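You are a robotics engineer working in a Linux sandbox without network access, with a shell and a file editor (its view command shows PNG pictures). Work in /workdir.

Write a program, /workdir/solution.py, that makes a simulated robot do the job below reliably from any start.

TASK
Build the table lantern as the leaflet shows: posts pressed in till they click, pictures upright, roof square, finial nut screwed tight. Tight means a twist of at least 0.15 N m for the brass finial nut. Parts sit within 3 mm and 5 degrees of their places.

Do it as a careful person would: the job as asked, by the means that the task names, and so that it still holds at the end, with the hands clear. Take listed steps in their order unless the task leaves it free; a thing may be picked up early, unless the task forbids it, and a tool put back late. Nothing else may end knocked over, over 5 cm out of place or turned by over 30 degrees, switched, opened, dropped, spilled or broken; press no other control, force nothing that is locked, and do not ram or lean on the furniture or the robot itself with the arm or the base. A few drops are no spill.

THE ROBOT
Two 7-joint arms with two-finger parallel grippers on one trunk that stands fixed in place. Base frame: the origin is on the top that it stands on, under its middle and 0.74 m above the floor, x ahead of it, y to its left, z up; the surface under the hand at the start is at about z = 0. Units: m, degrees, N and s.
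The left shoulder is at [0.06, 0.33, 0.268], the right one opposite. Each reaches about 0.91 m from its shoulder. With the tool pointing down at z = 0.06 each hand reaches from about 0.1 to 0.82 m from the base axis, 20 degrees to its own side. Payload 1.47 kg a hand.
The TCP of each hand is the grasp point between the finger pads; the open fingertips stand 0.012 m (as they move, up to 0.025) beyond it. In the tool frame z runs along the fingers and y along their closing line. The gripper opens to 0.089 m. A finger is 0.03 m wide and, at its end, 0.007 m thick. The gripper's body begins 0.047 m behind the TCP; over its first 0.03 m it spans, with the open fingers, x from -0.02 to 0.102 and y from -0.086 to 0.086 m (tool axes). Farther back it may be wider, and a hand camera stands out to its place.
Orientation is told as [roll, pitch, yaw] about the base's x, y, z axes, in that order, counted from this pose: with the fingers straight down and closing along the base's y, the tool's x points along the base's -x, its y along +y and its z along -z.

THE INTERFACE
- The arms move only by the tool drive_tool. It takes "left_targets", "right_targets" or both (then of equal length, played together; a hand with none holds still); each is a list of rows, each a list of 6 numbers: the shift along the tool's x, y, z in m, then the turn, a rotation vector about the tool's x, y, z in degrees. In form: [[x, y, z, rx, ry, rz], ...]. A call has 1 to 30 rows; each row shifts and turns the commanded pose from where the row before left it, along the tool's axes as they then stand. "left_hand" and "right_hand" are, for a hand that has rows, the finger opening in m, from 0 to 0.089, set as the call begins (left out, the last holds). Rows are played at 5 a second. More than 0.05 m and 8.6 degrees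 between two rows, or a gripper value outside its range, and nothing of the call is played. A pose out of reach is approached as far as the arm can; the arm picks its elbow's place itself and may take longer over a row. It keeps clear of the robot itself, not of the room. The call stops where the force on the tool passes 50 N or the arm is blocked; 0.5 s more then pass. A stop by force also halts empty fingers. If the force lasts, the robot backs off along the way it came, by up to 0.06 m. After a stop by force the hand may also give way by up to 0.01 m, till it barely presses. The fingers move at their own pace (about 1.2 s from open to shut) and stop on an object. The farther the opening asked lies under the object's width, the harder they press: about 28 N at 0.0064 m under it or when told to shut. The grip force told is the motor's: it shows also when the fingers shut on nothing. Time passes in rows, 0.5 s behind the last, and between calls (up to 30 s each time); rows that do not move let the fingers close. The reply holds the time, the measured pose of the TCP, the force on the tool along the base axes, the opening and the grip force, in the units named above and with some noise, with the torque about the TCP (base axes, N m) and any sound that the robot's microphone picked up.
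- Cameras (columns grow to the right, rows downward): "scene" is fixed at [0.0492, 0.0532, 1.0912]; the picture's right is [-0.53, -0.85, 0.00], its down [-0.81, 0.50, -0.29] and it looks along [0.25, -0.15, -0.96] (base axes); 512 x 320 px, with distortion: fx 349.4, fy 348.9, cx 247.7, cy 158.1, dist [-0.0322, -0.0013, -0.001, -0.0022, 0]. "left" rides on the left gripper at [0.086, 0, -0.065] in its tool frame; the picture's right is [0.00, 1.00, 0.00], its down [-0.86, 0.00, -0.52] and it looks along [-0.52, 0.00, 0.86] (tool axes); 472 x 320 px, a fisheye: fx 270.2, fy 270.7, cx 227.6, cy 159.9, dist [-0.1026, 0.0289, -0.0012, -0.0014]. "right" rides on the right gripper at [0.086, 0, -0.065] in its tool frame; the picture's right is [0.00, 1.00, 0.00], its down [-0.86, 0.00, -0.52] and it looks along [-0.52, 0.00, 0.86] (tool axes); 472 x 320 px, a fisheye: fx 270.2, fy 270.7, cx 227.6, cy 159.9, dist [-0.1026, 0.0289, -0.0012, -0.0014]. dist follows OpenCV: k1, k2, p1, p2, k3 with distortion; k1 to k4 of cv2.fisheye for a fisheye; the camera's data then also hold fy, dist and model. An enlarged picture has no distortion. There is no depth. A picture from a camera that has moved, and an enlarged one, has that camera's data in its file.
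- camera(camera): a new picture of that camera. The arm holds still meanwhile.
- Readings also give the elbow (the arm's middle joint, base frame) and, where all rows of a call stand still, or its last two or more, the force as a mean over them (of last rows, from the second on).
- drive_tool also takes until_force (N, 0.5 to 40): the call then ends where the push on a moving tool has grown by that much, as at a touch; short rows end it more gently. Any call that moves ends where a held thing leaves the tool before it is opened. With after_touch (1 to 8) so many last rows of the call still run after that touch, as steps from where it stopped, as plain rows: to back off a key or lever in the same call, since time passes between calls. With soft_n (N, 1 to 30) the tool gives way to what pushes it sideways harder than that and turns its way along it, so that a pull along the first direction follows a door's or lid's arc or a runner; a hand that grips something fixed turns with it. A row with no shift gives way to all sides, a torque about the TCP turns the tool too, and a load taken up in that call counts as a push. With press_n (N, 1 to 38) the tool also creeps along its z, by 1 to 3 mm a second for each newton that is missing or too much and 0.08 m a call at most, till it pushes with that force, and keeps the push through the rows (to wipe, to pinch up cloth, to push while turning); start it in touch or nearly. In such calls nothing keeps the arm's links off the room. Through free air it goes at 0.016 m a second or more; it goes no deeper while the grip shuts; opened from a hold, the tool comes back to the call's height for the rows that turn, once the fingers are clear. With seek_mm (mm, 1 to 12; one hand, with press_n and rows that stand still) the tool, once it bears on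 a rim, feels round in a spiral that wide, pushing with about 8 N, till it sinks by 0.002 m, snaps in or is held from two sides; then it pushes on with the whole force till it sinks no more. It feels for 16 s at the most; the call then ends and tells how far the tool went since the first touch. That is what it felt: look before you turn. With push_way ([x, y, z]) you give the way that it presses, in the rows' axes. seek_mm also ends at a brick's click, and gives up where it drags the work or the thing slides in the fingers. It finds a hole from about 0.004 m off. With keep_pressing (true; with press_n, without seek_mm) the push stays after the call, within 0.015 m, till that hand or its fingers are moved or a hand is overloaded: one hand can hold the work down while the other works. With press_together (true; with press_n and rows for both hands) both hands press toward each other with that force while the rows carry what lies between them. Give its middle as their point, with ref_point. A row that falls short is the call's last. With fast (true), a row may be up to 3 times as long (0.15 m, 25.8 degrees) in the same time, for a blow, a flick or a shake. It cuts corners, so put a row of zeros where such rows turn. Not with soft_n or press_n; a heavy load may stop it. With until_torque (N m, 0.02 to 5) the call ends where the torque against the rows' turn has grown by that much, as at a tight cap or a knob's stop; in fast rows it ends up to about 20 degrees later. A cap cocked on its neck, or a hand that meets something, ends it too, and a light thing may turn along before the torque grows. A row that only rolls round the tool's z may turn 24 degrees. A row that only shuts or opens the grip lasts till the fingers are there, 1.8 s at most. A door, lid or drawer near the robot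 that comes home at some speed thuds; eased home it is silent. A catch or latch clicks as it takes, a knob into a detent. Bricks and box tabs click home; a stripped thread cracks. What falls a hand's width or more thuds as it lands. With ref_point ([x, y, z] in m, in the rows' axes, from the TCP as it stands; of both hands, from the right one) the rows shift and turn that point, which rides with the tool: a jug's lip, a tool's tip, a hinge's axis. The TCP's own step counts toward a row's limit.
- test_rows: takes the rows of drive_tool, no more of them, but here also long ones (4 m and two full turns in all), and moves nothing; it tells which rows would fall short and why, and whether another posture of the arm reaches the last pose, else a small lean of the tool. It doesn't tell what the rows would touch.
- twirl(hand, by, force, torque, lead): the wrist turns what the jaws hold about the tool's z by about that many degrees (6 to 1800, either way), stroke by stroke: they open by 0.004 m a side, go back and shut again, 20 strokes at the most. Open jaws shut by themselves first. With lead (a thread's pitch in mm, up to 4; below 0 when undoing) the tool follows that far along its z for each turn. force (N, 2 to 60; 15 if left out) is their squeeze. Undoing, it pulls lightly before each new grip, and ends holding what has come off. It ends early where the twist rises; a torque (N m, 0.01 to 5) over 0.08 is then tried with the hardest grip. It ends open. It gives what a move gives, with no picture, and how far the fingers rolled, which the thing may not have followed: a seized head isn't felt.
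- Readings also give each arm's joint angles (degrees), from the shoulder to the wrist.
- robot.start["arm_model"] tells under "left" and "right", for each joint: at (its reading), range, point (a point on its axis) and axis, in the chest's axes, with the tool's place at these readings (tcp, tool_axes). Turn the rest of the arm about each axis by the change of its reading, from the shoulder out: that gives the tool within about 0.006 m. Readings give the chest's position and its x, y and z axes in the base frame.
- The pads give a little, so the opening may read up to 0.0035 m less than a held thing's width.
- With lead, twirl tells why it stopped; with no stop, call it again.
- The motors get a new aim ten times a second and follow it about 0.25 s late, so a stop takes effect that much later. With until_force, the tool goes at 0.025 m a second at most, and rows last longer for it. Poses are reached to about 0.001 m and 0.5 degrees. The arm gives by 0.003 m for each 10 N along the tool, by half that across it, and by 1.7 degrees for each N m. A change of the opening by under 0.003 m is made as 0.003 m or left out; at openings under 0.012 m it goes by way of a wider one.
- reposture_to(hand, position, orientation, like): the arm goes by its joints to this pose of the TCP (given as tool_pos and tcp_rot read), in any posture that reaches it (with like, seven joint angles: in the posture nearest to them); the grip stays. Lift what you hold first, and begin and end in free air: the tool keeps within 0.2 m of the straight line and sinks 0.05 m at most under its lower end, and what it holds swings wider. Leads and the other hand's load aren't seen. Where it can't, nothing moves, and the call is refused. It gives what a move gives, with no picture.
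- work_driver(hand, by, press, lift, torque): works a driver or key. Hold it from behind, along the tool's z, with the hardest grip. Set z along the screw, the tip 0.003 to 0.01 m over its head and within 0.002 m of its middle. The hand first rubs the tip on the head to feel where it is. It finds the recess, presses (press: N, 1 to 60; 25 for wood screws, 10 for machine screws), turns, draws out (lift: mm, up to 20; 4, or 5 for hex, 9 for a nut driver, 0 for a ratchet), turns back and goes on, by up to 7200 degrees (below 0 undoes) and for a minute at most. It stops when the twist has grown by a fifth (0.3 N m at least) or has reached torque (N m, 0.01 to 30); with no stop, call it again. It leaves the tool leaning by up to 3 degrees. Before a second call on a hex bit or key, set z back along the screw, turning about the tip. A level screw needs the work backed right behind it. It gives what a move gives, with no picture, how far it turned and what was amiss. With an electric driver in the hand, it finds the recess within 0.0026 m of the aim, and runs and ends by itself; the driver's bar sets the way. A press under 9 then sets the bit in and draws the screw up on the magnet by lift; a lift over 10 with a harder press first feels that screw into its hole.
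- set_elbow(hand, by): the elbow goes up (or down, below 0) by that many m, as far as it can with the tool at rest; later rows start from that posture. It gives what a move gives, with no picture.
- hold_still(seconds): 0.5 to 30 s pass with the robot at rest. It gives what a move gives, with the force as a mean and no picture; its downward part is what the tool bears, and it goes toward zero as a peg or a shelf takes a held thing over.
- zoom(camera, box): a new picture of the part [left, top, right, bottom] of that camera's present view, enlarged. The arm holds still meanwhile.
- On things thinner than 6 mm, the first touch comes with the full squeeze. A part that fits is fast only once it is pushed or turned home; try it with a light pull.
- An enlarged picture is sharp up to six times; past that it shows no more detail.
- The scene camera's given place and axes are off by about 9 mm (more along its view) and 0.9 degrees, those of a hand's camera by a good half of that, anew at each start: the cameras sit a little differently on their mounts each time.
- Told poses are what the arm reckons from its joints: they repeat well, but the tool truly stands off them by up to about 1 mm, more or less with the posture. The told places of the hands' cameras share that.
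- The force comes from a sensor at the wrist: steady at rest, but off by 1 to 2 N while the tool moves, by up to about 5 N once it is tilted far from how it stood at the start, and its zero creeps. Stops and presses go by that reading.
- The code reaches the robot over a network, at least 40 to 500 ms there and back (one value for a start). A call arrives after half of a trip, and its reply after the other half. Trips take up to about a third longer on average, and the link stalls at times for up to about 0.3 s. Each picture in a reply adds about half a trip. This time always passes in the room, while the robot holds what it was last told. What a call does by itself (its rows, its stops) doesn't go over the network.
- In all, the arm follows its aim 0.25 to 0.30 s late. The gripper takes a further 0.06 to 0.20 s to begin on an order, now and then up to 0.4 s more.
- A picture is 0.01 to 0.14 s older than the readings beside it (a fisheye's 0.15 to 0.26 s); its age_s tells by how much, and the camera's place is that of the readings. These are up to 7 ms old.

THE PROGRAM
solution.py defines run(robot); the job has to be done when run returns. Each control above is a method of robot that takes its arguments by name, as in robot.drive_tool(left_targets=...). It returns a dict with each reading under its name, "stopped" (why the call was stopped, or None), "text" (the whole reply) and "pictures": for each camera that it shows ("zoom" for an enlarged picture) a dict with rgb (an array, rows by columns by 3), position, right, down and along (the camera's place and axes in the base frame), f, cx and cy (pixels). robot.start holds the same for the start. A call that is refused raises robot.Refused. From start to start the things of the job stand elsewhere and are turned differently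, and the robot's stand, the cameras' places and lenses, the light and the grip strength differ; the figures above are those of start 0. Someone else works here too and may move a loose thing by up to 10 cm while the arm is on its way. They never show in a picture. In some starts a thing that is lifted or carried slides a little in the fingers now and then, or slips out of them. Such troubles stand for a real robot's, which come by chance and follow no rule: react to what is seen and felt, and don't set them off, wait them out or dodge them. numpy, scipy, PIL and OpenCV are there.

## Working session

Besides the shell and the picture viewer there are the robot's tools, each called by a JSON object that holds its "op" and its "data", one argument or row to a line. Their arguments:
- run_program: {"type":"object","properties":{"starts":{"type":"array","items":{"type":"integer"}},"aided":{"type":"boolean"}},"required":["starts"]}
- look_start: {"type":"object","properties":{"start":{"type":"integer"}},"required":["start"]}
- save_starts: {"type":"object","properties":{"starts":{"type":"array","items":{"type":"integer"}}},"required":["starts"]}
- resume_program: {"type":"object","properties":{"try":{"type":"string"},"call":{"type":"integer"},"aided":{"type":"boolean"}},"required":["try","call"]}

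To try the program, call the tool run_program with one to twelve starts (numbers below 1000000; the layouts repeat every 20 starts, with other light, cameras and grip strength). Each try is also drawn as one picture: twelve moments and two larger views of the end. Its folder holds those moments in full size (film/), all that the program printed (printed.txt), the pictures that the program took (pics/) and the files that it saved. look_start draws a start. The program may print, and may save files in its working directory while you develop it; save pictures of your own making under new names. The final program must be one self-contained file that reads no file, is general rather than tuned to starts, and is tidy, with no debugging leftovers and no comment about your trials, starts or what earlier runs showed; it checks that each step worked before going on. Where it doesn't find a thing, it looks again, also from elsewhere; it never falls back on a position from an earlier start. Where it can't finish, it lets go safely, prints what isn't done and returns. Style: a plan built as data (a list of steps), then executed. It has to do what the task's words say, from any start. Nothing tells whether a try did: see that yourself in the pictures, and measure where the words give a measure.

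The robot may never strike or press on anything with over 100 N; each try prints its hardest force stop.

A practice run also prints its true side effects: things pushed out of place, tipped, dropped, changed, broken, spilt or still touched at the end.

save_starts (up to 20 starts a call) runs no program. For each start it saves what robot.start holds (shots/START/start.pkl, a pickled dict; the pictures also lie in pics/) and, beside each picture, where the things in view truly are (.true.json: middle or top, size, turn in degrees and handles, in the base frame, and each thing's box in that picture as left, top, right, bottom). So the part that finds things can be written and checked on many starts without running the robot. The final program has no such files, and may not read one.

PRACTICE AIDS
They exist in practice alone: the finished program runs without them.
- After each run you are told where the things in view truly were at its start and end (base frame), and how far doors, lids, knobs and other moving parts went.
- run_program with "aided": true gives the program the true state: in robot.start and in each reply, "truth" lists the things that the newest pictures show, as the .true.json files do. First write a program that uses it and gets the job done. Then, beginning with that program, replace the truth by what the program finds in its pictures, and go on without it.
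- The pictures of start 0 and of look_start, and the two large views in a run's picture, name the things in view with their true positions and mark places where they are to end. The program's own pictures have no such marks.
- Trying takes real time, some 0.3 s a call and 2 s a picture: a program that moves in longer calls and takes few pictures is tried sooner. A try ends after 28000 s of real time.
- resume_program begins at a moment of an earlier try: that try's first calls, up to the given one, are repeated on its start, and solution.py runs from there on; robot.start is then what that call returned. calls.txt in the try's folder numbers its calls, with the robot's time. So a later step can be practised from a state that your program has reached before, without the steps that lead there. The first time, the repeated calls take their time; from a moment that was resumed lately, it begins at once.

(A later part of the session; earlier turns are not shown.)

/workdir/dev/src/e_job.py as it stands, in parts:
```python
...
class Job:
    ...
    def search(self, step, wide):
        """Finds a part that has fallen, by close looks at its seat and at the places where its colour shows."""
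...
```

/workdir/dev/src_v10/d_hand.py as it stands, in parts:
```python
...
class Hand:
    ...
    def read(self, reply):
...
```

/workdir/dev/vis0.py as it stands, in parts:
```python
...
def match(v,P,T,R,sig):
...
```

```bash
cd /workdir; cat dev/mont.py; cat runs/041_start1006/pics/172_zoom.json; python3 - <<'E'
import cv2,numpy as np
ims=[cv2.imread(f'/workdir/runs/041_start1006/pics/{n}_zoom.png') for n in (142,143,164,172,173,215)]
ims=[cv2.resize((255*(i/255.)**.6).astype('uint8'),(int(i.shape[1]*480/i.shape[0]),480)) for i in ims]
rows=[np.hstack(ims[:3]),np.hstack(ims[3:])]; w=max(r.shape[1] for r in rows)
cv2.imwrite('/workdir/v/a.png',np.vstack([np.pad(r,((0,0),(0,w-r.shape[1]),(0,0))) for r in rows]))
E
```

```text
import sys
from PIL import Image, ImageDraw
def mont(files,out='/workdir/v/a.png',cols=3,rot=0,size=472,gain=1.0):
    import numpy as np
    rows=(len(files)+cols-1)//cols
    W=Image.new('RGB',(size*cols,size*rows))
    for i,f in enumerate(files):
        im=Image.open(f).convert('RGB') if isinstance(f,str) else Image.fromarray(f)
        if rot: im=im.rotate(rot)
        if gain!=1: im=Image.fromarray((255*(np.asarray(im)/255.)**(1/gain)).astype('uint8'))
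        s=size/max(im.size)
        if s!=1: im=im.resize((int(im.size[0]*s),int(im.size[1]*s)),Image.LANCZOS)
        if isinstance(f,str): ImageDraw.Draw(im).text((2,2),f.split('/')[-1],fill=(0,255,255))
        W.paste(im,(size*(i%cols),size*(i//cols)))
    W.save(out)
if __name__=='__main__':
    import argparse
    a=argparse.ArgumentParser(); a.add_argument('d'); a.add_argument('n',nargs='+'); a.add_argument('-o',default='a'); a.add_argument('-c',type=int,default=3); a.add_argument('-r',type=int,default=0); a.add_argument('-s',type=int,default=472); a.add_argument('-g',type=float,default=1)
    a=a.parse_args()
    mont([f'{a.d}/{n}'+('' if "." in n else '.png') for n in a.n],f'/workdir/v/{a.o}.png',a.c,a.r,a.s,a.g)
{"position": [0.4034, -0.1113, 0.276], "right": [-0.7003, -0.7138, -0.0028], "down": [-0.6119, 0.5984, 0.5171], "along": [-0.3675, 0.3639, -0.8559], "f": 327.1, "cx": 195.6, "cy": 185.5, "age_s": 0.234}
```

View /workdir/v/a.png

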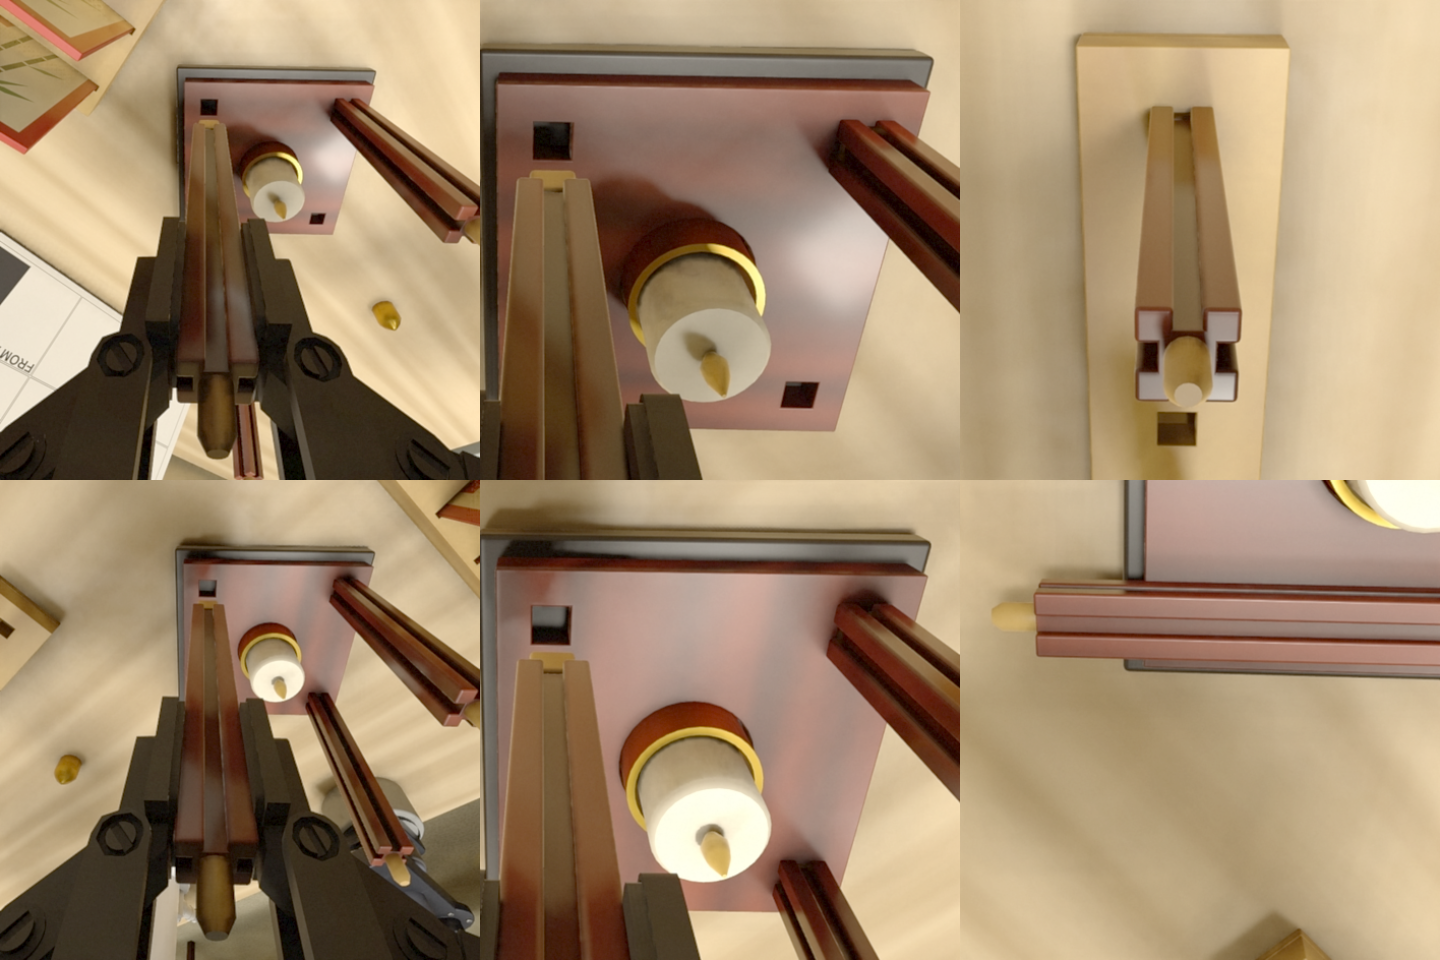

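```bash
cd /workdir; cat > solution.py <<'E'
def run(robot):
    s = robot.start
    print(*[l for l in s["text"].split("\n") if not l.startswith(("right", "chest", "left_joint", "left_elbow"))], sep=" | ")
    r = robot.camera(camera="left")
    for t in r.get("truth", []):
        if "post" in str(t) or "base" in str(t): print(t)
E
```

```text
(no output)
```

{"op": "resume_program", "data": {
  "try": "runs/041_start1006",
  "call": 147,
  "aided": true
}}

```text
start 1006: the program ran to its end; ended at 290 s after 1 calls; force stops 0; side effects: lamp post3 is still touched; picture: runs/043_start1006/film.png
truly, at the start (base frame, m): lantern base middle [0.271, -0.053, 0.015], turned 136.0 degrees; painted panel middle [0.188, -0.253, 0.076], turned -82.0 degrees; painted panel middle [0.232, -0.247, 0.076], turned -82.0 degrees; painted panel middle [0.279, -0.24, 0.076], turned -82.0 degrees; painted panel middle [0.327, -0.233, 0.076], turned -82.0 degrees; brass candle socket middle [0.513, 0.253, 0.017], turned -6.0 degrees; battery candle middle [0.296, 0.092, 0.04], turned 105.0 degrees; lantern top frame middle [0.326, -0.456, 0.036], turned 74.0 degrees; lantern roof middle [0.546, -0.442, 0.022], turned -108.0 degrees; lantern post middle [0.43, 0.245, 0.092], turned -90.0 degrees; lantern post middle [0.43, 0.195, 0.092], turned -90.0 degrees; lantern post middle [0.43, 0.145, 0.092], turned -90.0 degrees; lantern post middle [0.43, 0.095, 0.092], turned -90.0 degrees; brass finial nut middle [0.292, 0.209, 0.015], turned -143.0 degrees; leaflet middle [0.623, -0.06, 0.133], turned -93.0 degrees; panel holder middle [0.257, -0.243, 0.015], turned -82.0 degrees
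truly, at the end (base frame, m): lantern base middle [0.271, -0.053, 0.015], turned 136.0 degrees; painted panel middle [0.188, -0.253, 0.076], turned -82.0 degrees; painted panel middle [0.232, -0.247, 0.076], turned -82.0 degrees; painted panel middle [0.279, -0.24, 0.076], turned -82.0 degrees; painted panel middle [0.327, -0.233, 0.076], turned -82.0 degrees; brass candle socket middle [0.271, -0.053, 0.031], turned -95.0 degrees; battery candle middle [0.272, -0.053, 0.059], turned 91.0 degrees; lantern top frame middle [0.326, -0.456, 0.036], turned 74.0 degrees; lantern roof middle [0.546, -0.442, 0.022], turned -108.0 degrees; lantern post middle [0.43, 0.245, 0.092], turned -90.0 degrees; lantern post middle [0.201, -0.054, 0.1], turned -134.0 degrees; lantern post middle [0.272, -0.123, 0.1], turned -134.0 degrees; lantern post middle [0.341, -0.05, 0.113], turned -44.0 degrees; brass finial nut middle [0.292, 0.209, 0.015], turned -143.0 degrees; panel holder middle [0.257, -0.243, 0.015], turned -82.0 degrees; post holder middle [0.43, 0.17, 0.011], turned -90.0 degrees
clock: 290.4 | left_tool_pos: [0.3402, -0.0496, 0.1641] | left_tcp_rot: [-0.1, 0.1, 135.6] | left_force: [-0.6, -0.2, 0.8] | left_torque: [-0.06, -0.05, 0.0] | left_opening: 0.0179 | left_gripper_force: 28.2 | left joints allow a turn about the tool's z of: [180.0, -160.0] | stopped in row 4 (left hand): the force on the tool changed by as much as was asked; the commanded pose now lies on the row's line, as far along as the tool got
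{'name': 'lantern base', 'centre': [0.271, -0.053, 0.015], 'size': [0.15, 0.15, 0.03], 'yaw': 136.0, 'tilt': 0, 'foot_top_z': [0.0, 0.03]}
{'name': 'lantern post', 'centre': [0.43, 0.245, 0.092], 'size': [0.018, 0.018, 0.167], 'yaw': -90.0, 'tilt': 0, 'foot_top_z': [0.008, 0.175]}
{'name': 'lantern post', 'centre': [0.201, -0.054, 0.1], 'size': [0.018, 0.018, 0.167], 'yaw': -134.0, 'tilt': 0, 'foot_top_z': [0.016, 0.183]}
{'name': 'lantern post', 'centre': [0.272, -0.123, 0.1], 'size': [0.018, 0.018, 0.167], 'yaw': -134.0, 'tilt': 0, 'foot_top_z': [0.016, 0.183]}
{'name': 'lantern post', 'centre': [0.341, -0.05, 0.113], 'size': [0.018, 0.018, 0.167], 'yaw': -44.0, 'tilt': 1, 'foot_top_z': [0.03, 0.197]}
{'name': 'post holder', 'centre': [0.43, 0.17, 0.011], 'size': [0.2, 0.06, 0.022], 'yaw': -90.0, 'tilt': 0, 'foot_top_z': [0.0, 0.022]}
```

{"op": "resume_program", "data": {
  "try": "runs/041_start1006",
  "call": 171,
  "aided": true
}}

```text
start 1006: the program ran to its end; ended at 319 s after 1 calls; force stops 0; side effects: lamp post3 is still touched; picture: runs/044_start1006/film.png
truly, at the start (base frame, m): lantern base middle [0.271, -0.053, 0.015], turned 136.0 degrees; painted panel middle [0.188, -0.253, 0.076], turned -82.0 degrees; painted panel middle [0.232, -0.247, 0.076], turned -82.0 degrees; painted panel middle [0.279, -0.24, 0.076], turned -82.0 degrees; painted panel middle [0.327, -0.233, 0.076], turned -82.0 degrees; brass candle socket middle [0.513, 0.253, 0.017], turned -6.0 degrees; battery candle middle [0.296, 0.092, 0.04], turned 105.0 degrees; lantern top frame middle [0.326, -0.456, 0.036], turned 74.0 degrees; lantern roof middle [0.546, -0.442, 0.022], turned -108.0 degrees; lantern post middle [0.43, 0.245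, 0.092], turned -90.0 degrees; lantern post middle [0.43, 0.195, 0.092], turned -90.0 degrees; lantern post middle [0.43, 0.145, 0.092], turned -90.0 degrees; lantern post middle [0.43, 0.095, 0.092], turned -90.0 degrees; brass finial nut middle [0.292, 0.209, 0.015], turned -143.0 degrees; leaflet middle [0.623, -0.06, 0.133], turned -93.0 degrees; panel holder middle [0.257, -0.243, 0.015], turned -82.0 degrees
truly, at the end (base frame, m): lantern base middle [0.271, -0.053, 0.015], turned 136.0 degrees; painted panel middle [0.188, -0.253, 0.076], turned -82.0 degrees; painted panel middle [0.232, -0.247, 0.076], turned -82.0 degrees; painted panel middle [0.279, -0.24, 0.076], turned -82.0 degrees; painted panel middle [0.327, -0.233, 0.076], turned -82.0 degrees; brass candle socket middle [0.271, -0.053, 0.031], turned -95.0 degrees; battery candle middle [0.272, -0.053, 0.059], turned 91.0 degrees; lantern top frame middle [0.326, -0.456, 0.036], turned 74.0 degrees; lantern roof middle [0.546, -0.442, 0.022], turned -108.0 degrees; lantern post middle [0.43, 0.245, 0.092], turned -90.0 degrees; lantern post middle [0.201, -0.054, 0.1], turned -134.0 degrees; lantern post middle [0.272, -0.123, 0.1], turned -134.0 degrees; lantern post middle [0.338, -0.047, 0.108], turned -44.0 degrees; brass finial nut middle [0.292, 0.209, 0.015], turned -143.0 degrees; panel holder middle [0.257, -0.243, 0.015], turned -82.0 degrees; post holder middle [0.43, 0.17, 0.011], turned -90.0 degrees
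clock: 318.6 | left_tool_pos: [0.3449, -0.0535, 0.1534] | left_tcp_rot: [-0.2, 1.2, 136.1] | left_force: [-0.1, -0.2, 0.5] | left_torque: [0.02, -0.02, 0.0] | left_opening: 0.0179 | left_gripper_force: 28.2 | left joints allow a turn about the tool's z of: [190.0, -160.0] | stopped in row 4 (left hand): the force on the tool changed by as much as was asked; the commanded pose now lies on the row's line, as far along as the tool got
{'name': 'lantern base', 'centre': [0.271, -0.053, 0.015], 'size': [0.15, 0.15, 0.03], 'yaw': 136.0, 'tilt': 0, 'foot_top_z': [0.0, 0.03]}
{'name': 'lantern post', 'centre': [0.43, 0.245, 0.092], 'size': [0.018, 0.018, 0.167], 'yaw': -90.0, 'tilt': 0, 'foot_top_z': [0.008, 0.175]}
{'name': 'lantern post', 'centre': [0.201, -0.054, 0.1], 'size': [0.018, 0.018, 0.167], 'yaw': -134.0, 'tilt': 0, 'foot_top_z': [0.016, 0.183]}
{'name': 'lantern post', 'centre': [0.272, -0.123, 0.1], 'size': [0.018, 0.018, 0.167], 'yaw': -134.0, 'tilt': 0, 'foot_top_z': [0.016, 0.183]}
{'name': 'lantern post', 'centre': [0.338, -0.047, 0.108], 'size': [0.018, 0.018, 0.167], 'yaw': -44.0, 'tilt': 25, 'foot_top_z': [0.029, 0.187]}
{'name': 'post holder', 'centre': [0.43, 0.17, 0.011], 'size': [0.2, 0.06, 0.022], 'yaw': -90.0, 'tilt': 0, 'foot_top_z': [0.0, 0.022]}
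```

```bash
cd /workdir; cat > dev/taps.py <<'E'
import glob,re,sys,collections
import numpy as np
cnt=collections.defaultdict(collections.Counter); rows=[]
for pat in sys.argv[1:]:
  for f in sorted(glob.glob(f'/workdir/runs/{pat}/dev.txt')):
    t=open(f).read()
    if '=== REAL' in t: t=t[t.index('=== REAL'):]
    for blk in t.split('STEP ')[1:]:
        name=blk.split('\n')[0]; kind=re.sub(r' \d','',name)
        L=blk.split('\n'); seq=[]
        for a,b in zip(L,L[1:]):
            m=re.match(r'\s+touch \[(\S+) (\S+) (\S+) ',b); u=re.search(r'until_force=(\d+)',a)
            if m and u: seq.append((int(u.group(1)),*map(float,m.groups())))
        n=sum(s[0]==4 for s in seq); cnt[kind][n]+=1
        if kind=='post' and n>2: rows.append((f.split('/')[-2],name,seq))
for k,c in cnt.items(): print(k,sorted(c.items()))
for r,n,seq in rows: print(r,n,' '.join(f'{u}:({x:.1f},{y:.1f},{z:.1f})' for u,x,y,z in seq))
E
python3 dev/taps.py '028_*' '029_*' '032_*' '033_*' '036_*' '038_*' '039_*' '040_*'
```

```text
socket [(1, 59), (4, 1)]
candle [(1, 60)]
post [(1, 233), (3, 2), (4, 2), (7, 1), (13, 1), (16, 1)]
panel [(0, 2), (1, 235)]
top frame [(1, 58)]
roof [(1, 55), (2, 1), (3, 2)]
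finial nut [(1, 48), (3, 6), (4, 2), (5, 1), (16, 1)]
029_start66 post 3 4:(0.2,0.2,14.1) 9:(0.6,0.5,14.2) 4:(-0.6,0.2,14.1) 4:(-0.3,-1.1,13.9) 4:(0.6,0.3,14.0) 4:(-1.6,-1.4,13.8) 4:(0.7,-0.7,13.9) 4:(-2.1,0.9,13.9) 4:(-2.8,-0.1,14.0) 4:(-2.0,-1.9,13.9) 4:(-0.8,-1.9,13.6) 4:(0.3,-2.4,13.7) 4:(1.5,-1.2,13.7) 4:(2.6,0.6,1.0) 19:(2.6,0.5,-1.0)
029_start66 post 4 4:(0.0,0.1,14.8) 9:(-0.4,-0.4,14.8) 4:(-1.2,0.5,14.6) 4:(-0.4,-1.2,14.5) 4:(-0.2,0.5,1.9) 19:(1.0,-0.2,0.4)
032_start51 post 4 4:(1.4,1.3,14.5) 9:(0.7,0.4,14.4) 4:(1.0,-0.0,14.4) 4:(0.2,1.5,14.3) 4:(-0.1,0.3,14.3) 4:(1.8,0.5,14.0) 4:(-1.1,0.4,14.1) 4:(1.3,-1.7,14.0) 4:(2.4,-0.5,13.9) 4:(2.4,0.9,13.7) 4:(1.0,1.4,13.8) 4:(-0.1,1.9,13.9) 4:(-1.5,1.4,13.5) 4:(-2.3,-0.3,13.5) 4:(-2.0,-1.5,13.2) 4:(0.5,-2.1,13.4) 4:(0.3,-0.7,1.6) 19:(3.9,-1.4,-11.2)
032_start92 post 3 4:(-0.7,0.4,12.2) 9:(-1.3,0.2,11.7) 4:(-1.0,1.8,14.4) 4:(-0.8,-0.5,1.7) 19:(0.1,-0.9,-1.5)
036_start263 post 2 4:(-0.1,-0.1,13.7) 9:(-0.2,-0.1,13.6) 4:(-1.2,0.7,13.9) 4:(-0.3,-0.5,13.6) 4:(0.8,0.4,13.5) 4:(-0.8,-0.2,13.7) 4:(1.4,-0.2,13.4) 4:(-1.8,0.9,0.9) 19:(-2.8,0.2,-2.3)
040_start308 post 1 4:(0.0,-1.3,14.9) 9:(-0.5,-0.9,14.5) 4:(-0.2,-2.1,14.8) 4:(0.5,0.2,1.9) 19:(0.9,0.8,0.7)
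040_start308 post 3 4:(-1.3,1.3,13.6) 9:(-1.4,1.5,13.5) 4:(-0.6,1.3,13.2) 4:(-1.4,2.1,13.3) 4:(0.2,-0.6,0.6) 19:(2.2,-0.1,-1.0)
```

```bash
cd /workdir; awk '/STEP post 4/{f=1} /STEP panel 1/{f=0} f' runs/032_start51/dev.txt | sed -E 's/ o=.*J=\[[^]]*\]//; s/ stopped in row ([0-9]+) .*/ stop\1/' | cut -c1-190 | head -90
```

```text
STEP post 4
  #144 297s set_e l0 by=0.3 p=[370.7,13.2,250.5] r=[0.1,0.1,58.3] F=[-0.1,-0.2,0.2] T=[0.05,-0.01,-0.02] left hand out of reach,approached as far as the arm can: row 1
    chose left [398.9 263.0 142.0 | [0. 0.] yaw 97.0] pen 0 polar [  0.35 108.14] room 96.3 cost 25.7
  #146 300s drive l11 left_hand=0.04 p=[398.7,263.4,250.4] r=[0.2,0.0,96.9] F=[0.3,-0.1,0.2] T=[0.03,0.03,-0.01] 
    fit 147 POST [401.5 263.6 8.0 | [0. 0.] yaw 97.1] d=[ 0.2 -2.6  0. ] [0.  0.  0.1] score 0.80 n 99
  #148 302s drive l3  p=[401.6,263.5,210.0] r=[0.3,0.0,96.9] F=[0.4,-0.1,0.6] T=[0.02,0.05,0.0] 
  #149 306s drive l4 until_force=6 p=[401.2,264.0,141.4] r=[0.0,0.1,97.3] F=[0.2,-0.4,0.1] T=[0.07,0.03,0.0] 
  #150 308s drive l2 left_hand=0.0 p=[401.5,263.9,141.7] r=[-0.1,0.2,97.4] F=[0.6,-0.5,0.7] T=[0.07,0.09,-0.01] 
  #151 309s drive l4  p=[401.2,263.5,172.1] r=[-0.1,0.2,97.4] F=[0.1,0.1,0.0] T=[0.01,0.02,-0.01] 
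  #153 315s drive l24  p=[319.5,-71.0,197.9] r=[0.0,-0.1,58.2] F=[0.0,-0.2,0.1] T=[0.04,0.0,-0.01] 
    fit 154 POST [319.7 -73.2 64.8 | [0.  0.6] yaw 58.2] d=[-0.2 -1.3  8.6] [-0.   0.7  0. ] score 0.76 n 94
    in hand moved [ 1.7 -0.7 -0.7] [0. 0. 0.]
    fit 155 BASE+SOCK+CAND+POST [387.9 -54.5 -0.0 | [0. 0.] yaw -121.9] d=[-0.5 -0.7 -0. ] [ 0.   0.  -0.1] score 0.80 n 166
  #156 318s drive l3  p=[319.3,-67.7,168.3] r=[0.0,-0.1,58.2] F=[0.0,-0.1,-0.1] T=[0.03,-0.01,0.0] 
  #157 319s drive l10 until_force=4 p=[319.1,-67.0,163.6] r=[0.1,-0.2,58.2] F=[0.0,0.2,0.6] T=[0.06,0.06,0.0] stop3
    touch [1.4 1.3 14.5 | [ 0.1 -0.2] yaw 0.1]
  #158 321s drive l9 until_force=9 p=[319.7,-68.2,163.5] r=[0.2,-0.2,58.3] F=[0.0,0.2,0.6] T=[0.0,0.03,-0.01] stop3
    touch [0.7 0.4 14.4 | [ 0.2 -0.2] yaw 0.2]
  #159 322s drive l2  p=[320.5,-68.4,166.6] r=[0.2,-0.2,58.3] F=[0.3,-0.5,0.0] T=[0.08,0.04,-0.01] 
  #160 323s drive l10 until_force=4 p=[320.3,-68.5,163.5] r=[0.3,-0.3,58.3] F=[0.0,0.3,0.9] T=[0.05,0.08,-0.01] stop3
    touch [1.0 -0.0 14.4 | [ 0.3 -0.3] yaw 0.2]
  #161 325s drive l2  p=[319.3,-67.7,166.0] r=[0.2,-0.3,58.2] F=[0.0,0.1,-0.2] T=[0.0,0.0,0.0] 
  #162 326s drive l10 until_force=4 p=[318.7,-68.2,163.4] r=[0.3,-0.2,58.2] F=[-0.3,0.1,0.7] T=[0.03,0.05,0.0] stop3
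    touch [0.2 1.5 14.3 | [ 0.3 -0.2] yaw 0.1]
  #163 327s drive l2  p=[319.4,-69.3,166.2] r=[0.2,-0.2,58.2] F=[0.1,-0.2,-0.1] T=[0.04,0.02,-0.01] 
  #164 329s drive l10 until_force=4 p=[319.6,-69.1,163.4] r=[0.3,-0.2,58.3] F=[-0.1,0.0,0.7] T=[0.06,0.07,0.0] stop3
    touch [-0.1 0.3 14.3 | [ 0.3 -0.2] yaw 0.2]
  #165 330s drive l2  p=[320.3,-67.6,166.5] r=[0.2,-0.2,58.2] F=[0.1,0.0,0.0] T=[0.01,0.02,0.0] 
  #166 331s drive l10 until_force=4 p=[320.2,-67.2,163.1] r=[0.2,-0.2,58.2] F=[-0.2,-0.2,0.7] T=[0.07,0.04,0.0] stop3
    touch [1.8 0.5 14.0 | [ 0.2 -0.2] yaw 0.1]
  #167 333s drive l2  p=[318.6,-69.2,166.5] r=[-0.1,-0.1,58.1] F=[0.0,0.1,-0.3] T=[0.0,0.0,-0.01] 
  #168 334s drive l10 until_force=4 p=[318.5,-69.3,163.2] r=[0.0,-0.1,58.1] F=[-0.1,0.4,0.8] T=[0.03,0.09,-0.01] stop3
    touch [-1.1 0.4 14.1 | [-0.  -0.1] yaw 0.0]
  #169 335s drive l2  p=[321.3,-68.1,166.3] r=[-0.1,-0.1,58.1] F=[0.1,0.0,0.2] T=[0.0,0.01,0.0] 
  #170 337s drive l10 until_force=4 p=[321.5,-68.4,163.1] r=[0.0,-0.1,58.1] F=[-0.5,0.5,2.5] T=[0.12,0.15,0.0] stop3
    touch [1.3 -1.7 14.0 | [-0.  -0.1] yaw 0.0]
  #171 338s drive l2  p=[321.0,-66.7,166.0] r=[-0.1,-0.1,58.0] F=[0.3,-0.2,0.2] T=[0.04,0.03,-0.01] 
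  #172 339s drive l10 until_force=4 p=[321.1,-66.8,163.0] r=[0.0,-0.1,58.0] F=[-0.3,0.4,1.2] T=[0.02,0.03,0.0] stop3
    touch [2.4 -0.5 13.9 | [-0.  -0.1] yaw -0.1]
  #173 341s drive l2  p=[319.8,-66.3,165.9] r=[-0.1,-0.1,58.0] F=[0.3,0.0,0.2] T=[0.02,0.05,-0.01] 
  #174 342s drive l10 until_force=4 p=[319.9,-66.1,162.8] r=[0.0,-0.1,58.0] F=[0.1,0.3,0.7] T=[0.04,0.06,0.0] stop3
    touch [2.4 0.9 13.7 | [-0.  -0.1] yaw -0.1]
  #175 343s drive l2  p=[318.4,-66.7,165.5] r=[-0.1,-0.1,58.0] F=[0.1,0.0,0.1] T=[0.02,0.01,-0.01] 
  #176 345s drive l10 until_force=4 p=[318.6,-66.9,162.9] r=[-0.1,-0.1,58.0] F=[-0.1,0.1,0.9] T=[0.03,0.03,0.0] stop3
    touch [1.0 1.4 13.8 | [-0.1 -0.1] yaw -0.1]
  #177 346s drive l2  p=[317.2,-67.5,165.5] r=[-0.1,-0.1,58.0] F=[0.0,0.2,0.0] T=[-0.01,0.0,0.0] 
  #178 347s drive l10 until_force=4 p=[317.7,-67.7,163.0] r=[0.0,-0.1,58.0] F=[0.0,0.3,0.8] T=[0.04,0.05,-0.01] stop3
    touch [-0.1 1.9 13.9 | [-0.  -0.1] yaw -0.1]
  #179 349s drive l2  p=[317.3,-69.2,165.9] r=[-0.1,-0.1,58.0] F=[0.0,-0.1,0.0] T=[0.02,-0.01,0.01] 
  #180 350s drive l10 until_force=4 p=[317.3,-69.0,162.6] r=[-0.1,-0.1,58.1] F=[-0.2,0.0,0.7] T=[0.04,0.01,0.0] stop3
    touch [-1.5 1.4 13.5 | [-0.1 -0.1] yaw 0.0]
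  #181 351s drive l2  p=[319.2,-70.7,165.5] r=[-0.1,-0.1,58.1] F=[0.2,-0.1,-0.3] T=[0.03,0.02,0.0] 
  #182 353s drive l10 until_force=4 p=[318.6,-70.5,162.5] r=[0.0,0.0,58.0] F=[0.0,0.2,0.9] T=[-0.02,0.07,0.0] stop3
    touch [-2.3 -0.3 13.5 | [0. 0.] yaw -0.1]
  #183 354s drive l2  p=[319.9,-70.7,165.4] r=[-0.1,-0.1,58.1] F=[0.1,0.0,0.0] T=[0.0,0.01,-0.01] 
  #184 355s drive l10 until_force=4 p=[319.6,-71.1,162.3] r=[0.0,-0.1,58.1] F=[-0.4,0.4,0.9] T=[0.01,0.04,0.0] stop3
    touch [-2.0 -1.5 13.2 | [-0.  -0.1] yaw 0.0]
  #185 357s drive l2  p=[321.3,-70.0,165.5] r=[-0.1,-0.1,58.0] F=[0.1,0.2,0.0] T=[-0.01,0.02,-0.01] 
  #186 358s drive l10 until_force=4 p=[321.4,-69.3,162.5] r=[0.0,-0.1,58.1] F=[-0.2,0.0,0.1] T=[0.01,-0.03,0.0] stop3
    touch [0.5 -2.1 13.4 | [-0.  -0.1] yaw 0.0]
post 4: the post 4 does not go in
=== state r186 at call 186
  #187 360s hold_ l0 seconds=1.5 p=[321.4,-69.4,162.5] r=[0.0,-0.1,58.0] F=[-0.4,0.4,0.1] T=[0.03,0.04,0.0] 
  #188 362s drive l4  p=[321.7,-69.5,192.8] r=[0.2,0.1,58.0] F=[0.1,0.1,0.0] T=[0.0,0.01,0.0] 
  #190 368s drive l25  p=[321.4,-70.5,198.2] r=[-0.2,0.2,-32.1] F=[0.1,0.1,0.3] T=[0.0,0.0,-0.01] 
    fit 191 POST [322.1 -73.1 65.9 | [-0.2 -1.6] yaw -32.1] d=[ 0.3 -0.7  8.7] [-0.  -1.8 -0. ] score 0.72 n 94
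    in hand moved [-4.5 -0.4 -0.7] [0. 0. 0.]
    fit 192 BASE+SOCK+CAND+POST [386.4 -54.3 -0.0 | [0. 0.] yaw -122.0] d=[ 0.6 -1.4 -0. ] [ 0.   0.  -0.1] score 0.70 n 169
  #193 371s drive l4  p=[316.5,-68.3,168.7] r=[-0.2,0.2,-32.1] F=[0.3,-0.2,0.3] T=[0.04,0.05,0.0] 
  #194 373s drive l11 until_force=4 p=[316.4,-68.3,149.9] r=[-0.3,0.1,-32.1] F=[0.6,-0.7,0.9] T=[-0.02,-0.03,0.0] stop7
    touch [0.3 -0.7 1.6 | [-0.3  0.1] yaw -0.1]
  #195 377s drive l21 until_force=19 p=[318.2,-70.2,137.1] r=[-0.3,-0.4,-32.1] F=[0.1,-0.2,1.1] T=[0.01,0.0,-0.01] heard: snap / stop14
    touch [3.9 -1.4 -11.2 | [-0.3 -0.4] yaw -0.1]
  #196 378s drive l2 left_hand=0.04 p=[318.3,-70.2,137.2] r=[-0.3,-0.4,-32.1] F=[0.0,-0.4,1.2] T=[0.07,0.0,-0.01] 
  #197 381s drive l7  p=[317.8,-69.9,250.1] r=[-0.2,-0.4,-32.1] F=[0.2,-0.3,0.3] T=[0.05,0.03,-0.01] 
=== state s6 at call 197
```

```bash
cd /workdir; awk '/STEP post 3/{f=1} /STEP post 4/{f=0} f' runs/029_start66/dev.txt | sed -E 's/ o=.*J=\[[^]]*\]//; s/ stopped in row ([0-9]+) .*/ stop\1/' | cut -c1-190 | head -64; grep CAL runs/029_start66/dev.txt runs/032_start51/dev.txt runs/036_start263/dev.txt runs/040_start308/dev.txt
```

```text
STEP post 3
  #127 238s set_e l0 by=0.3 p=[270.6,18.5,263.1] r=[0.0,0.1,46.1] F=[0.1,0.5,0.6] T=[-0.06,0.01,-0.01] left hand out of reach,approached as far as the arm can: row 1
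    chose left [429.8 195.1 142.0 | [0. 0.] yaw 89.9] pen 0 polar [  0.39 109.95] room 12.8 cost 22.3
  #129 240s drive l10 left_hand=0.04 p=[429.5,195.2,251.0] r=[-0.2,0.1,89.8] F=[0.0,-0.1,0.4] T=[0.03,0.0,-0.01] 
    fit 130 POST [430.6 195.7 8.0 | [0. 0.] yaw -90.7] d=[-0.7  0.8  0. ] [ 0.   0.  -0.6] score 0.80 n 91
  #131 242s drive l3  p=[430.1,196.3,209.7] r=[0.0,0.0,89.3] F=[0.1,0.3,0.5] T=[-0.04,0.01,0.0] 
  #132 246s drive l4 until_force=6 p=[430.5,195.7,142.3] r=[-0.1,0.1,89.3] F=[0.4,0.0,0.5] T=[0.02,0.05,0.0] 
  #133 247s drive l2 left_hand=0.0 p=[430.4,195.7,142.4] r=[-0.1,0.1,89.3] F=[0.2,0.1,0.7] T=[0.0,0.07,0.0] 
  #134 249s drive l4  p=[430.5,196.1,172.4] r=[-0.1,0.1,89.3] F=[0.0,0.2,0.3] T=[-0.02,-0.01,0.0] 
  #136 254s drive l22  p=[201.0,-54.7,199.4] r=[0.0,0.1,46.2] F=[0.2,-0.1,0.7] T=[0.03,0.02,0.0] 
    fit 137 POST [199.5 -57.9 65.2 | [0.  1.7] yaw 46.2] d=[ 0.6 -1.1  8.1] [0.  1.6 0. ] score 0.79 n 105
    in hand moved [ 3.1 -0.6 -0.2] [0. 0. 0.]
    fit 138 BASE+SOCK+CAND+POST [271.3 -52.4 -0.0 | [0. 0.] yaw -44.1] d=[-0.7  0.5 -0. ] [ 0.   0.  -0.2] score 0.70 n 166
  #139 256s drive l3  p=[202.6,-51.3,170.4] r=[0.0,0.1,46.2] F=[0.2,0.0,0.1] T=[0.01,0.02,0.0] 
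  #140 257s drive l11 until_force=4 p=[202.4,-51.2,164.3] r=[0.0,0.0,46.2] F=[-0.1,0.3,1.1] T=[0.0,0.0,0.0] stop4
    touch [0.2 0.2 14.1 | [0. 0.] yaw 0.3]
  #141 258s drive l9 until_force=9 p=[202.5,-52.2,164.4] r=[0.2,-0.1,46.3] F=[0.1,0.2,1.1] T=[-0.01,0.03,0.0] stop3
    touch [0.6 0.5 14.2 | [-0.2  0.1] yaw 0.4]
  #142 259s drive l2  p=[203.6,-51.2,167.3] r=[0.2,-0.1,46.3] F=[0.2,0.0,0.4] T=[0.02,0.02,-0.01] 
  #143 261s drive l10 until_force=4 p=[203.3,-51.3,164.3] r=[0.3,-0.1,45.8] F=[-0.1,0.3,1.6] T=[0.08,0.03,0.0] stop3
    touch [-0.6 0.2 14.1 | [-0.3  0.1] yaw -0.1]
  #144 262s drive l2  p=[202.2,-50.7,167.1] r=[0.2,-0.1,45.8] F=[0.5,0.0,0.3] T=[0.01,0.07,-0.01] 
  #145 263s drive l10 until_force=4 p=[202.0,-50.5,164.1] r=[0.2,-0.1,45.8] F=[0.0,0.5,1.4] T=[-0.02,0.03,0.0] stop3
    touch [-0.3 -1.1 13.9 | [-0.2  0.1] yaw -0.1]
  #146 264s drive l2  p=[202.8,-52.6,167.3] r=[0.2,-0.1,45.8] F=[0.4,0.2,0.2] T=[-0.02,0.06,0.0] 
  #147 265s drive l10 until_force=4 p=[202.5,-52.3,164.2] r=[0.3,-0.1,45.8] F=[-0.3,0.5,1.3] T=[0.04,0.01,0.0] stop3
    touch [0.6 0.3 14.0 | [-0.3  0.1] yaw -0.1]
  #148 266s drive l2  p=[202.9,-49.5,167.2] r=[0.2,-0.1,45.8] F=[-0.1,0.1,0.5] T=[0.0,-0.03,-0.02] 
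  #149 267s drive l10 until_force=4 p=[202.8,-49.5,164.0] r=[0.3,-0.1,45.8] F=[0.0,0.6,1.2] T=[0.03,0.04,0.0] stop3
    touch [-1.6 -1.4 13.8 | [-0.3  0.1] yaw -0.1]
  #150 268s drive l2  p=[201.5,-51.4,167.5] r=[0.0,-0.1,45.8] F=[0.1,0.1,0.5] T=[-0.01,0.01,-0.01] 
  #151 270s drive l10 until_force=4 p=[201.6,-51.5,164.1] r=[0.2,-0.1,45.8] F=[-0.2,0.4,1.5] T=[0.06,0.01,0.0] stop3
    touch [0.7 -0.7 13.9 | [-0.2  0.1] yaw -0.1]
  #152 271s drive l2  p=[204.6,-50.7,167.4] r=[0.0,0.0,45.8] F=[0.0,0.1,0.1] T=[0.0,-0.01,-0.01] 
  #153 272s drive l10 until_force=4 p=[204.5,-50.4,164.1] r=[0.1,-0.1,45.8] F=[-0.2,0.5,1.0] T=[-0.01,-0.01,-0.01] stop3
    touch [-2.1 0.9 13.9 | [-0.1  0.1] yaw -0.1]
  #154 273s drive l2  p=[204.3,-49.9,167.4] r=[0.0,0.0,45.8] F=[0.2,0.1,0.4] T=[0.0,0.02,0.0] 
  #155 274s drive l10 until_force=4 p=[204.3,-49.2,164.2] r=[0.1,-0.1,45.8] F=[-0.4,0.4,1.6] T=[0.05,0.0,0.0] stop3
    touch [-2.8 -0.1 14.0 | [-0.1  0.1] yaw -0.1]
  #156 275s drive l2  p=[203.0,-49.3,166.9] r=[0.0,0.0,45.8] F=[0.0,-0.1,0.4] T=[0.03,0.0,-0.01] 
  #157 276s drive l10 until_force=4 p=[202.6,-48.7,164.1] r=[0.2,-0.1,45.8] F=[-0.1,0.5,1.2] T=[0.04,0.02,0.0] stop3
    touch [-2.0 -1.9 13.9 | [-0.2  0.1] yaw -0.1]
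  #158 277s drive l2  p=[201.6,-48.9,167.2] r=[0.0,0.0,45.8] F=[-0.1,0.1,0.3] T=[0.0,-0.02,-0.01] 
  #159 278s drive l10 until_force=4 p=[201.6,-49.1,163.8] r=[0.0,0.0,45.8] F=[0.2,-0.3,1.2] T=[0.03,-0.01,0.0] stop3
    touch [-0.8 -1.9 13.6 | [0. 0.] yaw -0.1]
  #160 280s drive l2  p=[200.5,-50.4,167.1] r=[0.0,0.0,45.8] F=[-0.1,-0.3,0.7] T=[0.06,-0.03,-0.01] 
  #161 281s drive l10 until_force=4 p=[200.6,-50.0,163.9] r=[0.2,-0.1,45.8] F=[-0.4,0.6,1.7] T=[0.1,0.02,-0.01] stop3
    touch [0.3 -2.4 13.7 | [-0.2  0.1] yaw -0.1]
  #162 282s drive l2  p=[200.4,-52.0,167.0] r=[0.0,0.0,45.8] F=[-0.4,0.1,0.3] T=[0.01,-0.06,0.0] 
  #163 283s drive l10 until_force=4 p=[200.5,-51.6,163.9] r=[0.1,-0.1,45.8] F=[-0.1,0.2,1.6] T=[0.07,0.01,-0.01] stop3
    touch [1.5 -1.2 13.7 | [-0.1  0.1] yaw -0.1]
  #164 284s drive l2  p=[200.9,-52.8,167.2] r=[0.0,0.0,45.8] F=[-0.2,0.1,0.3] T=[-0.01,-0.05,-0.01] 
  #165 286s drive l10 until_force=4 p=[201.0,-53.2,151.2] r=[0.0,0.0,45.8] F=[-0.1,0.1,1.4] T=[-0.01,-0.05,0.0] stop6
    touch [2.6 0.6 1.0 | [0. 0.] yaw -0.1]
  #166 288s drive l21 until_force=19 p=[201.1,-53.3,149.2] r=[0.1,0.0,45.8] F=[-0.8,0.5,0.6] T=[0.03,-0.02,0.0] heard: snap / stop7
    touch [2.6 0.5 -1.0 | [-0.1  0. ] yaw -0.1]
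  #167 289s drive l2 left_hand=0.04 p=[200.8,-52.5,149.4] r=[0.1,0.0,46.3] F=[-0.3,0.0,0.5] T=[0.01,-0.05,-0.01] 
  #168 291s drive l7  p=[200.9,-52.5,262.9] r=[-0.1,0.0,46.2] F=[0.2,0.0,0.5] T=[0.01,0.02,0.0] 
=== state s5 at call 168
runs/029_start66/dev.txt:CAL left [-1.84  2.47  2.54] [ 0.    0.31 -0.24] [271.5 -52.4 0.0 | [0. 0.] yaw -44.1]
runs/029_start66/dev.txt:CAL right [ 3.4  -0.67 -3.66] [-0.09  0.64  0.5 ] [271.1 -52.6 0.0 | [0. 0.] yaw -44.0]
runs/032_start51/dev.txt:CAL left [-2.11 -1.71  4.36] [ 0.17  0.54 -0.3 ] [387.3 -53.8 0.0 | [0. 0.] yaw -122.1]
runs/032_start51/dev.txt:CAL right [ 2.63  6.26 -3.86] [-0.23  0.17  0.2 ] [386.4 -53.7 0.0 | [0. 0.] yaw -122.3]
runs/036_start263/dev.txt:CAL left [-0.64  3.54  5.95] [0.17 0.7  0.21] [284.6 -14.7 0.0 | [0. 0.] yaw -40.0]
runs/036_start263/dev.txt:CAL right [-2.2   5.03 -6.48] [-0.39  0.14  0.2 ] [284.0 -15.8 0.0 | [0. 0.] yaw -39.6]
runs/040_start308/dev.txt:CAL left [-0.86  2.99  2.74] [-0.51  0.17  0.09] [324.7 -194.9 0.0 | [0. 0.] yaw 15.3]
runs/040_start308/dev.txt:CAL right [-1.06  7.21  1.53] [ 0.23  1.14 -0.64] [324.5 -195.3 0.0 | [0. 0.] yaw 15.8]
runs/040_start308/dev.txt:CAL left [0.05 3.31 2.2 ] [-0.47  0.06  0.24] [271.9 -219.1 0.0 | [0. 0.] yaw -165.9]
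runs/040_start308/dev.txt:CAL right [-1.19  6.08  1.34] [ 0.05  1.1  -0.11] [272.2 -219.3 0.0 | [0. 0.] yaw -165.7]
```

```bash
cd /workdir; cat > solution.py <<'E'
def run(robot):
    s = robot.start
    print(s["left_tool_pos"], s["left_tcp_rot"], s["left_force"], s["left_torque"], s["stopped"])
    r = robot.camera(camera="left")
    for t in r.get("truth", []):
        if "post" in t["name"] and abs(t["centre"][0] - .34) < .03: print(t)
E
```

```text
(no output)
```

{"op": "resume_program", "data": {
  "try": "runs/041_start1006",
  "call": 156,
  "aided": true
}}

```text
start 1006: the program ran to its end; ended at 301 s after 1 calls; force stops 0; side effects: lamp post3 is still touched; picture: runs/045_start1006/film.png
truly, at the start (base frame, m): lantern base middle [0.271, -0.053, 0.015], turned 136.0 degrees; painted panel middle [0.188, -0.253, 0.076], turned -82.0 degrees; painted panel middle [0.232, -0.247, 0.076], turned -82.0 degrees; painted panel middle [0.279, -0.24, 0.076], turned -82.0 degrees; painted panel middle [0.327, -0.233, 0.076], turned -82.0 degrees; brass candle socket middle [0.513, 0.253, 0.017], turned -6.0 degrees; battery candle middle [0.296, 0.092, 0.04], turned 105.0 degrees; lantern top frame middle [0.326, -0.456, 0.036], turned 74.0 degrees; lantern roof middle [0.546, -0.442, 0.022], turned -108.0 degrees; lantern post middle [0.43, 0.245, 0.092], turned -90.0 degrees; lantern post middle [0.43, 0.195, 0.092], turned -90.0 degrees; lantern post middle [0.43, 0.145, 0.092], turned -90.0 degrees; lantern post middle [0.43, 0.095, 0.092], turned -90.0 degrees; brass finial nut middle [0.292, 0.209, 0.015], turned -143.0 degrees; leaflet middle [0.623, -0.06, 0.133], turned -93.0 degrees; panel holder middle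 [0.257, -0.243, 0.015], turned -82.0 degrees
truly, at the end (base frame, m): lantern base middle [0.271, -0.053, 0.015], turned 136.0 degrees; painted panel middle [0.188, -0.253, 0.076], turned -82.0 degrees; painted panel middle [0.232, -0.247, 0.076], turned -82.0 degrees; painted panel middle [0.279, -0.24, 0.076], turned -82.0 degrees; painted panel middle [0.327, -0.233, 0.076], turned -82.0 degrees; brass candle socket middle [0.271, -0.053, 0.031], turned -95.0 degrees; battery candle middle [0.272, -0.053, 0.059], turned 91.0 degrees; lantern top frame middle [0.326, -0.456, 0.036], turned 74.0 degrees; lantern roof middle [0.546, -0.442, 0.022], turned -108.0 degrees; lantern post middle [0.43, 0.245, 0.092], turned -90.0 degrees; lantern post middle [0.201, -0.054, 0.1], turned -134.0 degrees; lantern post middle [0.272, -0.123, 0.1], turned -134.0 degrees; lantern post middle [0.339, -0.047, 0.113], turned -44.0 degrees; brass finial nut middle [0.292, 0.209, 0.015], turned -143.0 degrees; panel holder middle [0.257, -0.243, 0.015], turned -82.0 degrees; post holder middle [0.43, 0.17, 0.011], turned -90.0 degrees
[0.3403, -0.0478, 0.163] [0.1, -0.1, 135.6] [-0.4, 0.2, 0.6] [-0.01, -0.02, 0.0] stopped in row 3 (left hand): the force on the tool changed by as much as was asked; the commanded pose now lies on the row's line, as far along as the tool got
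{'name': 'lantern post', 'centre': [0.338, -0.046, 0.113], 'size': [0.018, 0.018, 0.167], 'yaw': -44.0, 'tilt': 7, 'foot_top_z': [0.029, 0.197]}
```

{"op": "resume_program", "data": {
  "try": "runs/041_start1006",
  "call": 162,
  "aided": true
}}

```text
start 1006: the program ran to its end; ended at 308 s after 1 calls; force stops 0; side effects: lamp post3 is still touched; picture: runs/046_start1006/film.png
truly, at the start (base frame, m): lantern base middle [0.271, -0.053, 0.015], turned 136.0 degrees; painted panel middle [0.188, -0.253, 0.076], turned -82.0 degrees; painted panel middle [0.232, -0.247, 0.076], turned -82.0 degrees; painted panel middle [0.279, -0.24, 0.076], turned -82.0 degrees; painted panel middle [0.327, -0.233, 0.076], turned -82.0 degrees; brass candle socket middle [0.513, 0.253, 0.017], turned -6.0 degrees; battery candle middle [0.296, 0.092, 0.04], turned 105.0 degrees; lantern top frame middle [0.326, -0.456, 0.036], turned 74.0 degrees; lantern roof middle [0.546, -0.442, 0.022], turned -108.0 degrees; lantern post middle [0.43, 0.245, 0.092], turned -90.0 degrees; lantern post middle [0.43, 0.195, 0.092], turned -90.0 degrees; lantern post middle [0.43, 0.145, 0.092], turned -90.0 degrees; lantern post middle [0.43, 0.095, 0.092], turned -90.0 degrees; brass finial nut middle [0.292, 0.209, 0.015], turned -143.0 degrees; leaflet middle [0.623, -0.06, 0.133], turned -93.0 degrees; panel holder middle [0.257, -0.243, 0.015], turned -82.0 degrees
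truly, at the end (base frame, m): lantern base middle [0.271, -0.053, 0.015], turned 136.0 degrees; painted panel middle [0.188, -0.253, 0.076], turned -82.0 degrees; painted panel middle [0.232, -0.247, 0.076], turned -82.0 degrees; painted panel middle [0.279, -0.24, 0.076], turned -82.0 degrees; painted panel middle [0.327, -0.233, 0.076], turned -82.0 degrees; brass candle socket middle [0.271, -0.053, 0.031], turned -95.0 degrees; battery candle middle [0.272, -0.053, 0.059], turned 91.0 degrees; lantern top frame middle [0.326, -0.456, 0.036], turned 74.0 degrees; lantern roof middle [0.546, -0.442, 0.022], turned -108.0 degrees; lantern post middle [0.43, 0.245, 0.092], turned -90.0 degrees; lantern post middle [0.201, -0.054, 0.1], turned -134.0 degrees; lantern post middle [0.272, -0.123, 0.1], turned -134.0 degrees; lantern post middle [0.339, -0.046, 0.113], turned -44.0 degrees; brass finial nut middle [0.292, 0.209, 0.015], turned -143.0 degrees; panel holder middle [0.257, -0.243, 0.015], turned -82.0 degrees; post holder middle [0.43, 0.17, 0.011], turned -90.0 degrees
[0.3425, -0.0494, 0.1616] [-0.1, -0.1, 136.0] [0.0, 0.0, 0.3] [0.0, -0.02, 0.0] stopped in row 3 (left hand): the force on the tool changed by as much as was asked; the commanded pose now lies on the row's line, as far along as the tool got
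{'name': 'lantern post', 'centre': [0.339, -0.046, 0.113], 'size': [0.018, 0.018, 0.167], 'yaw': -44.0, 'tilt': 14, 'foot_top_z': [0.03, 0.197]}
```

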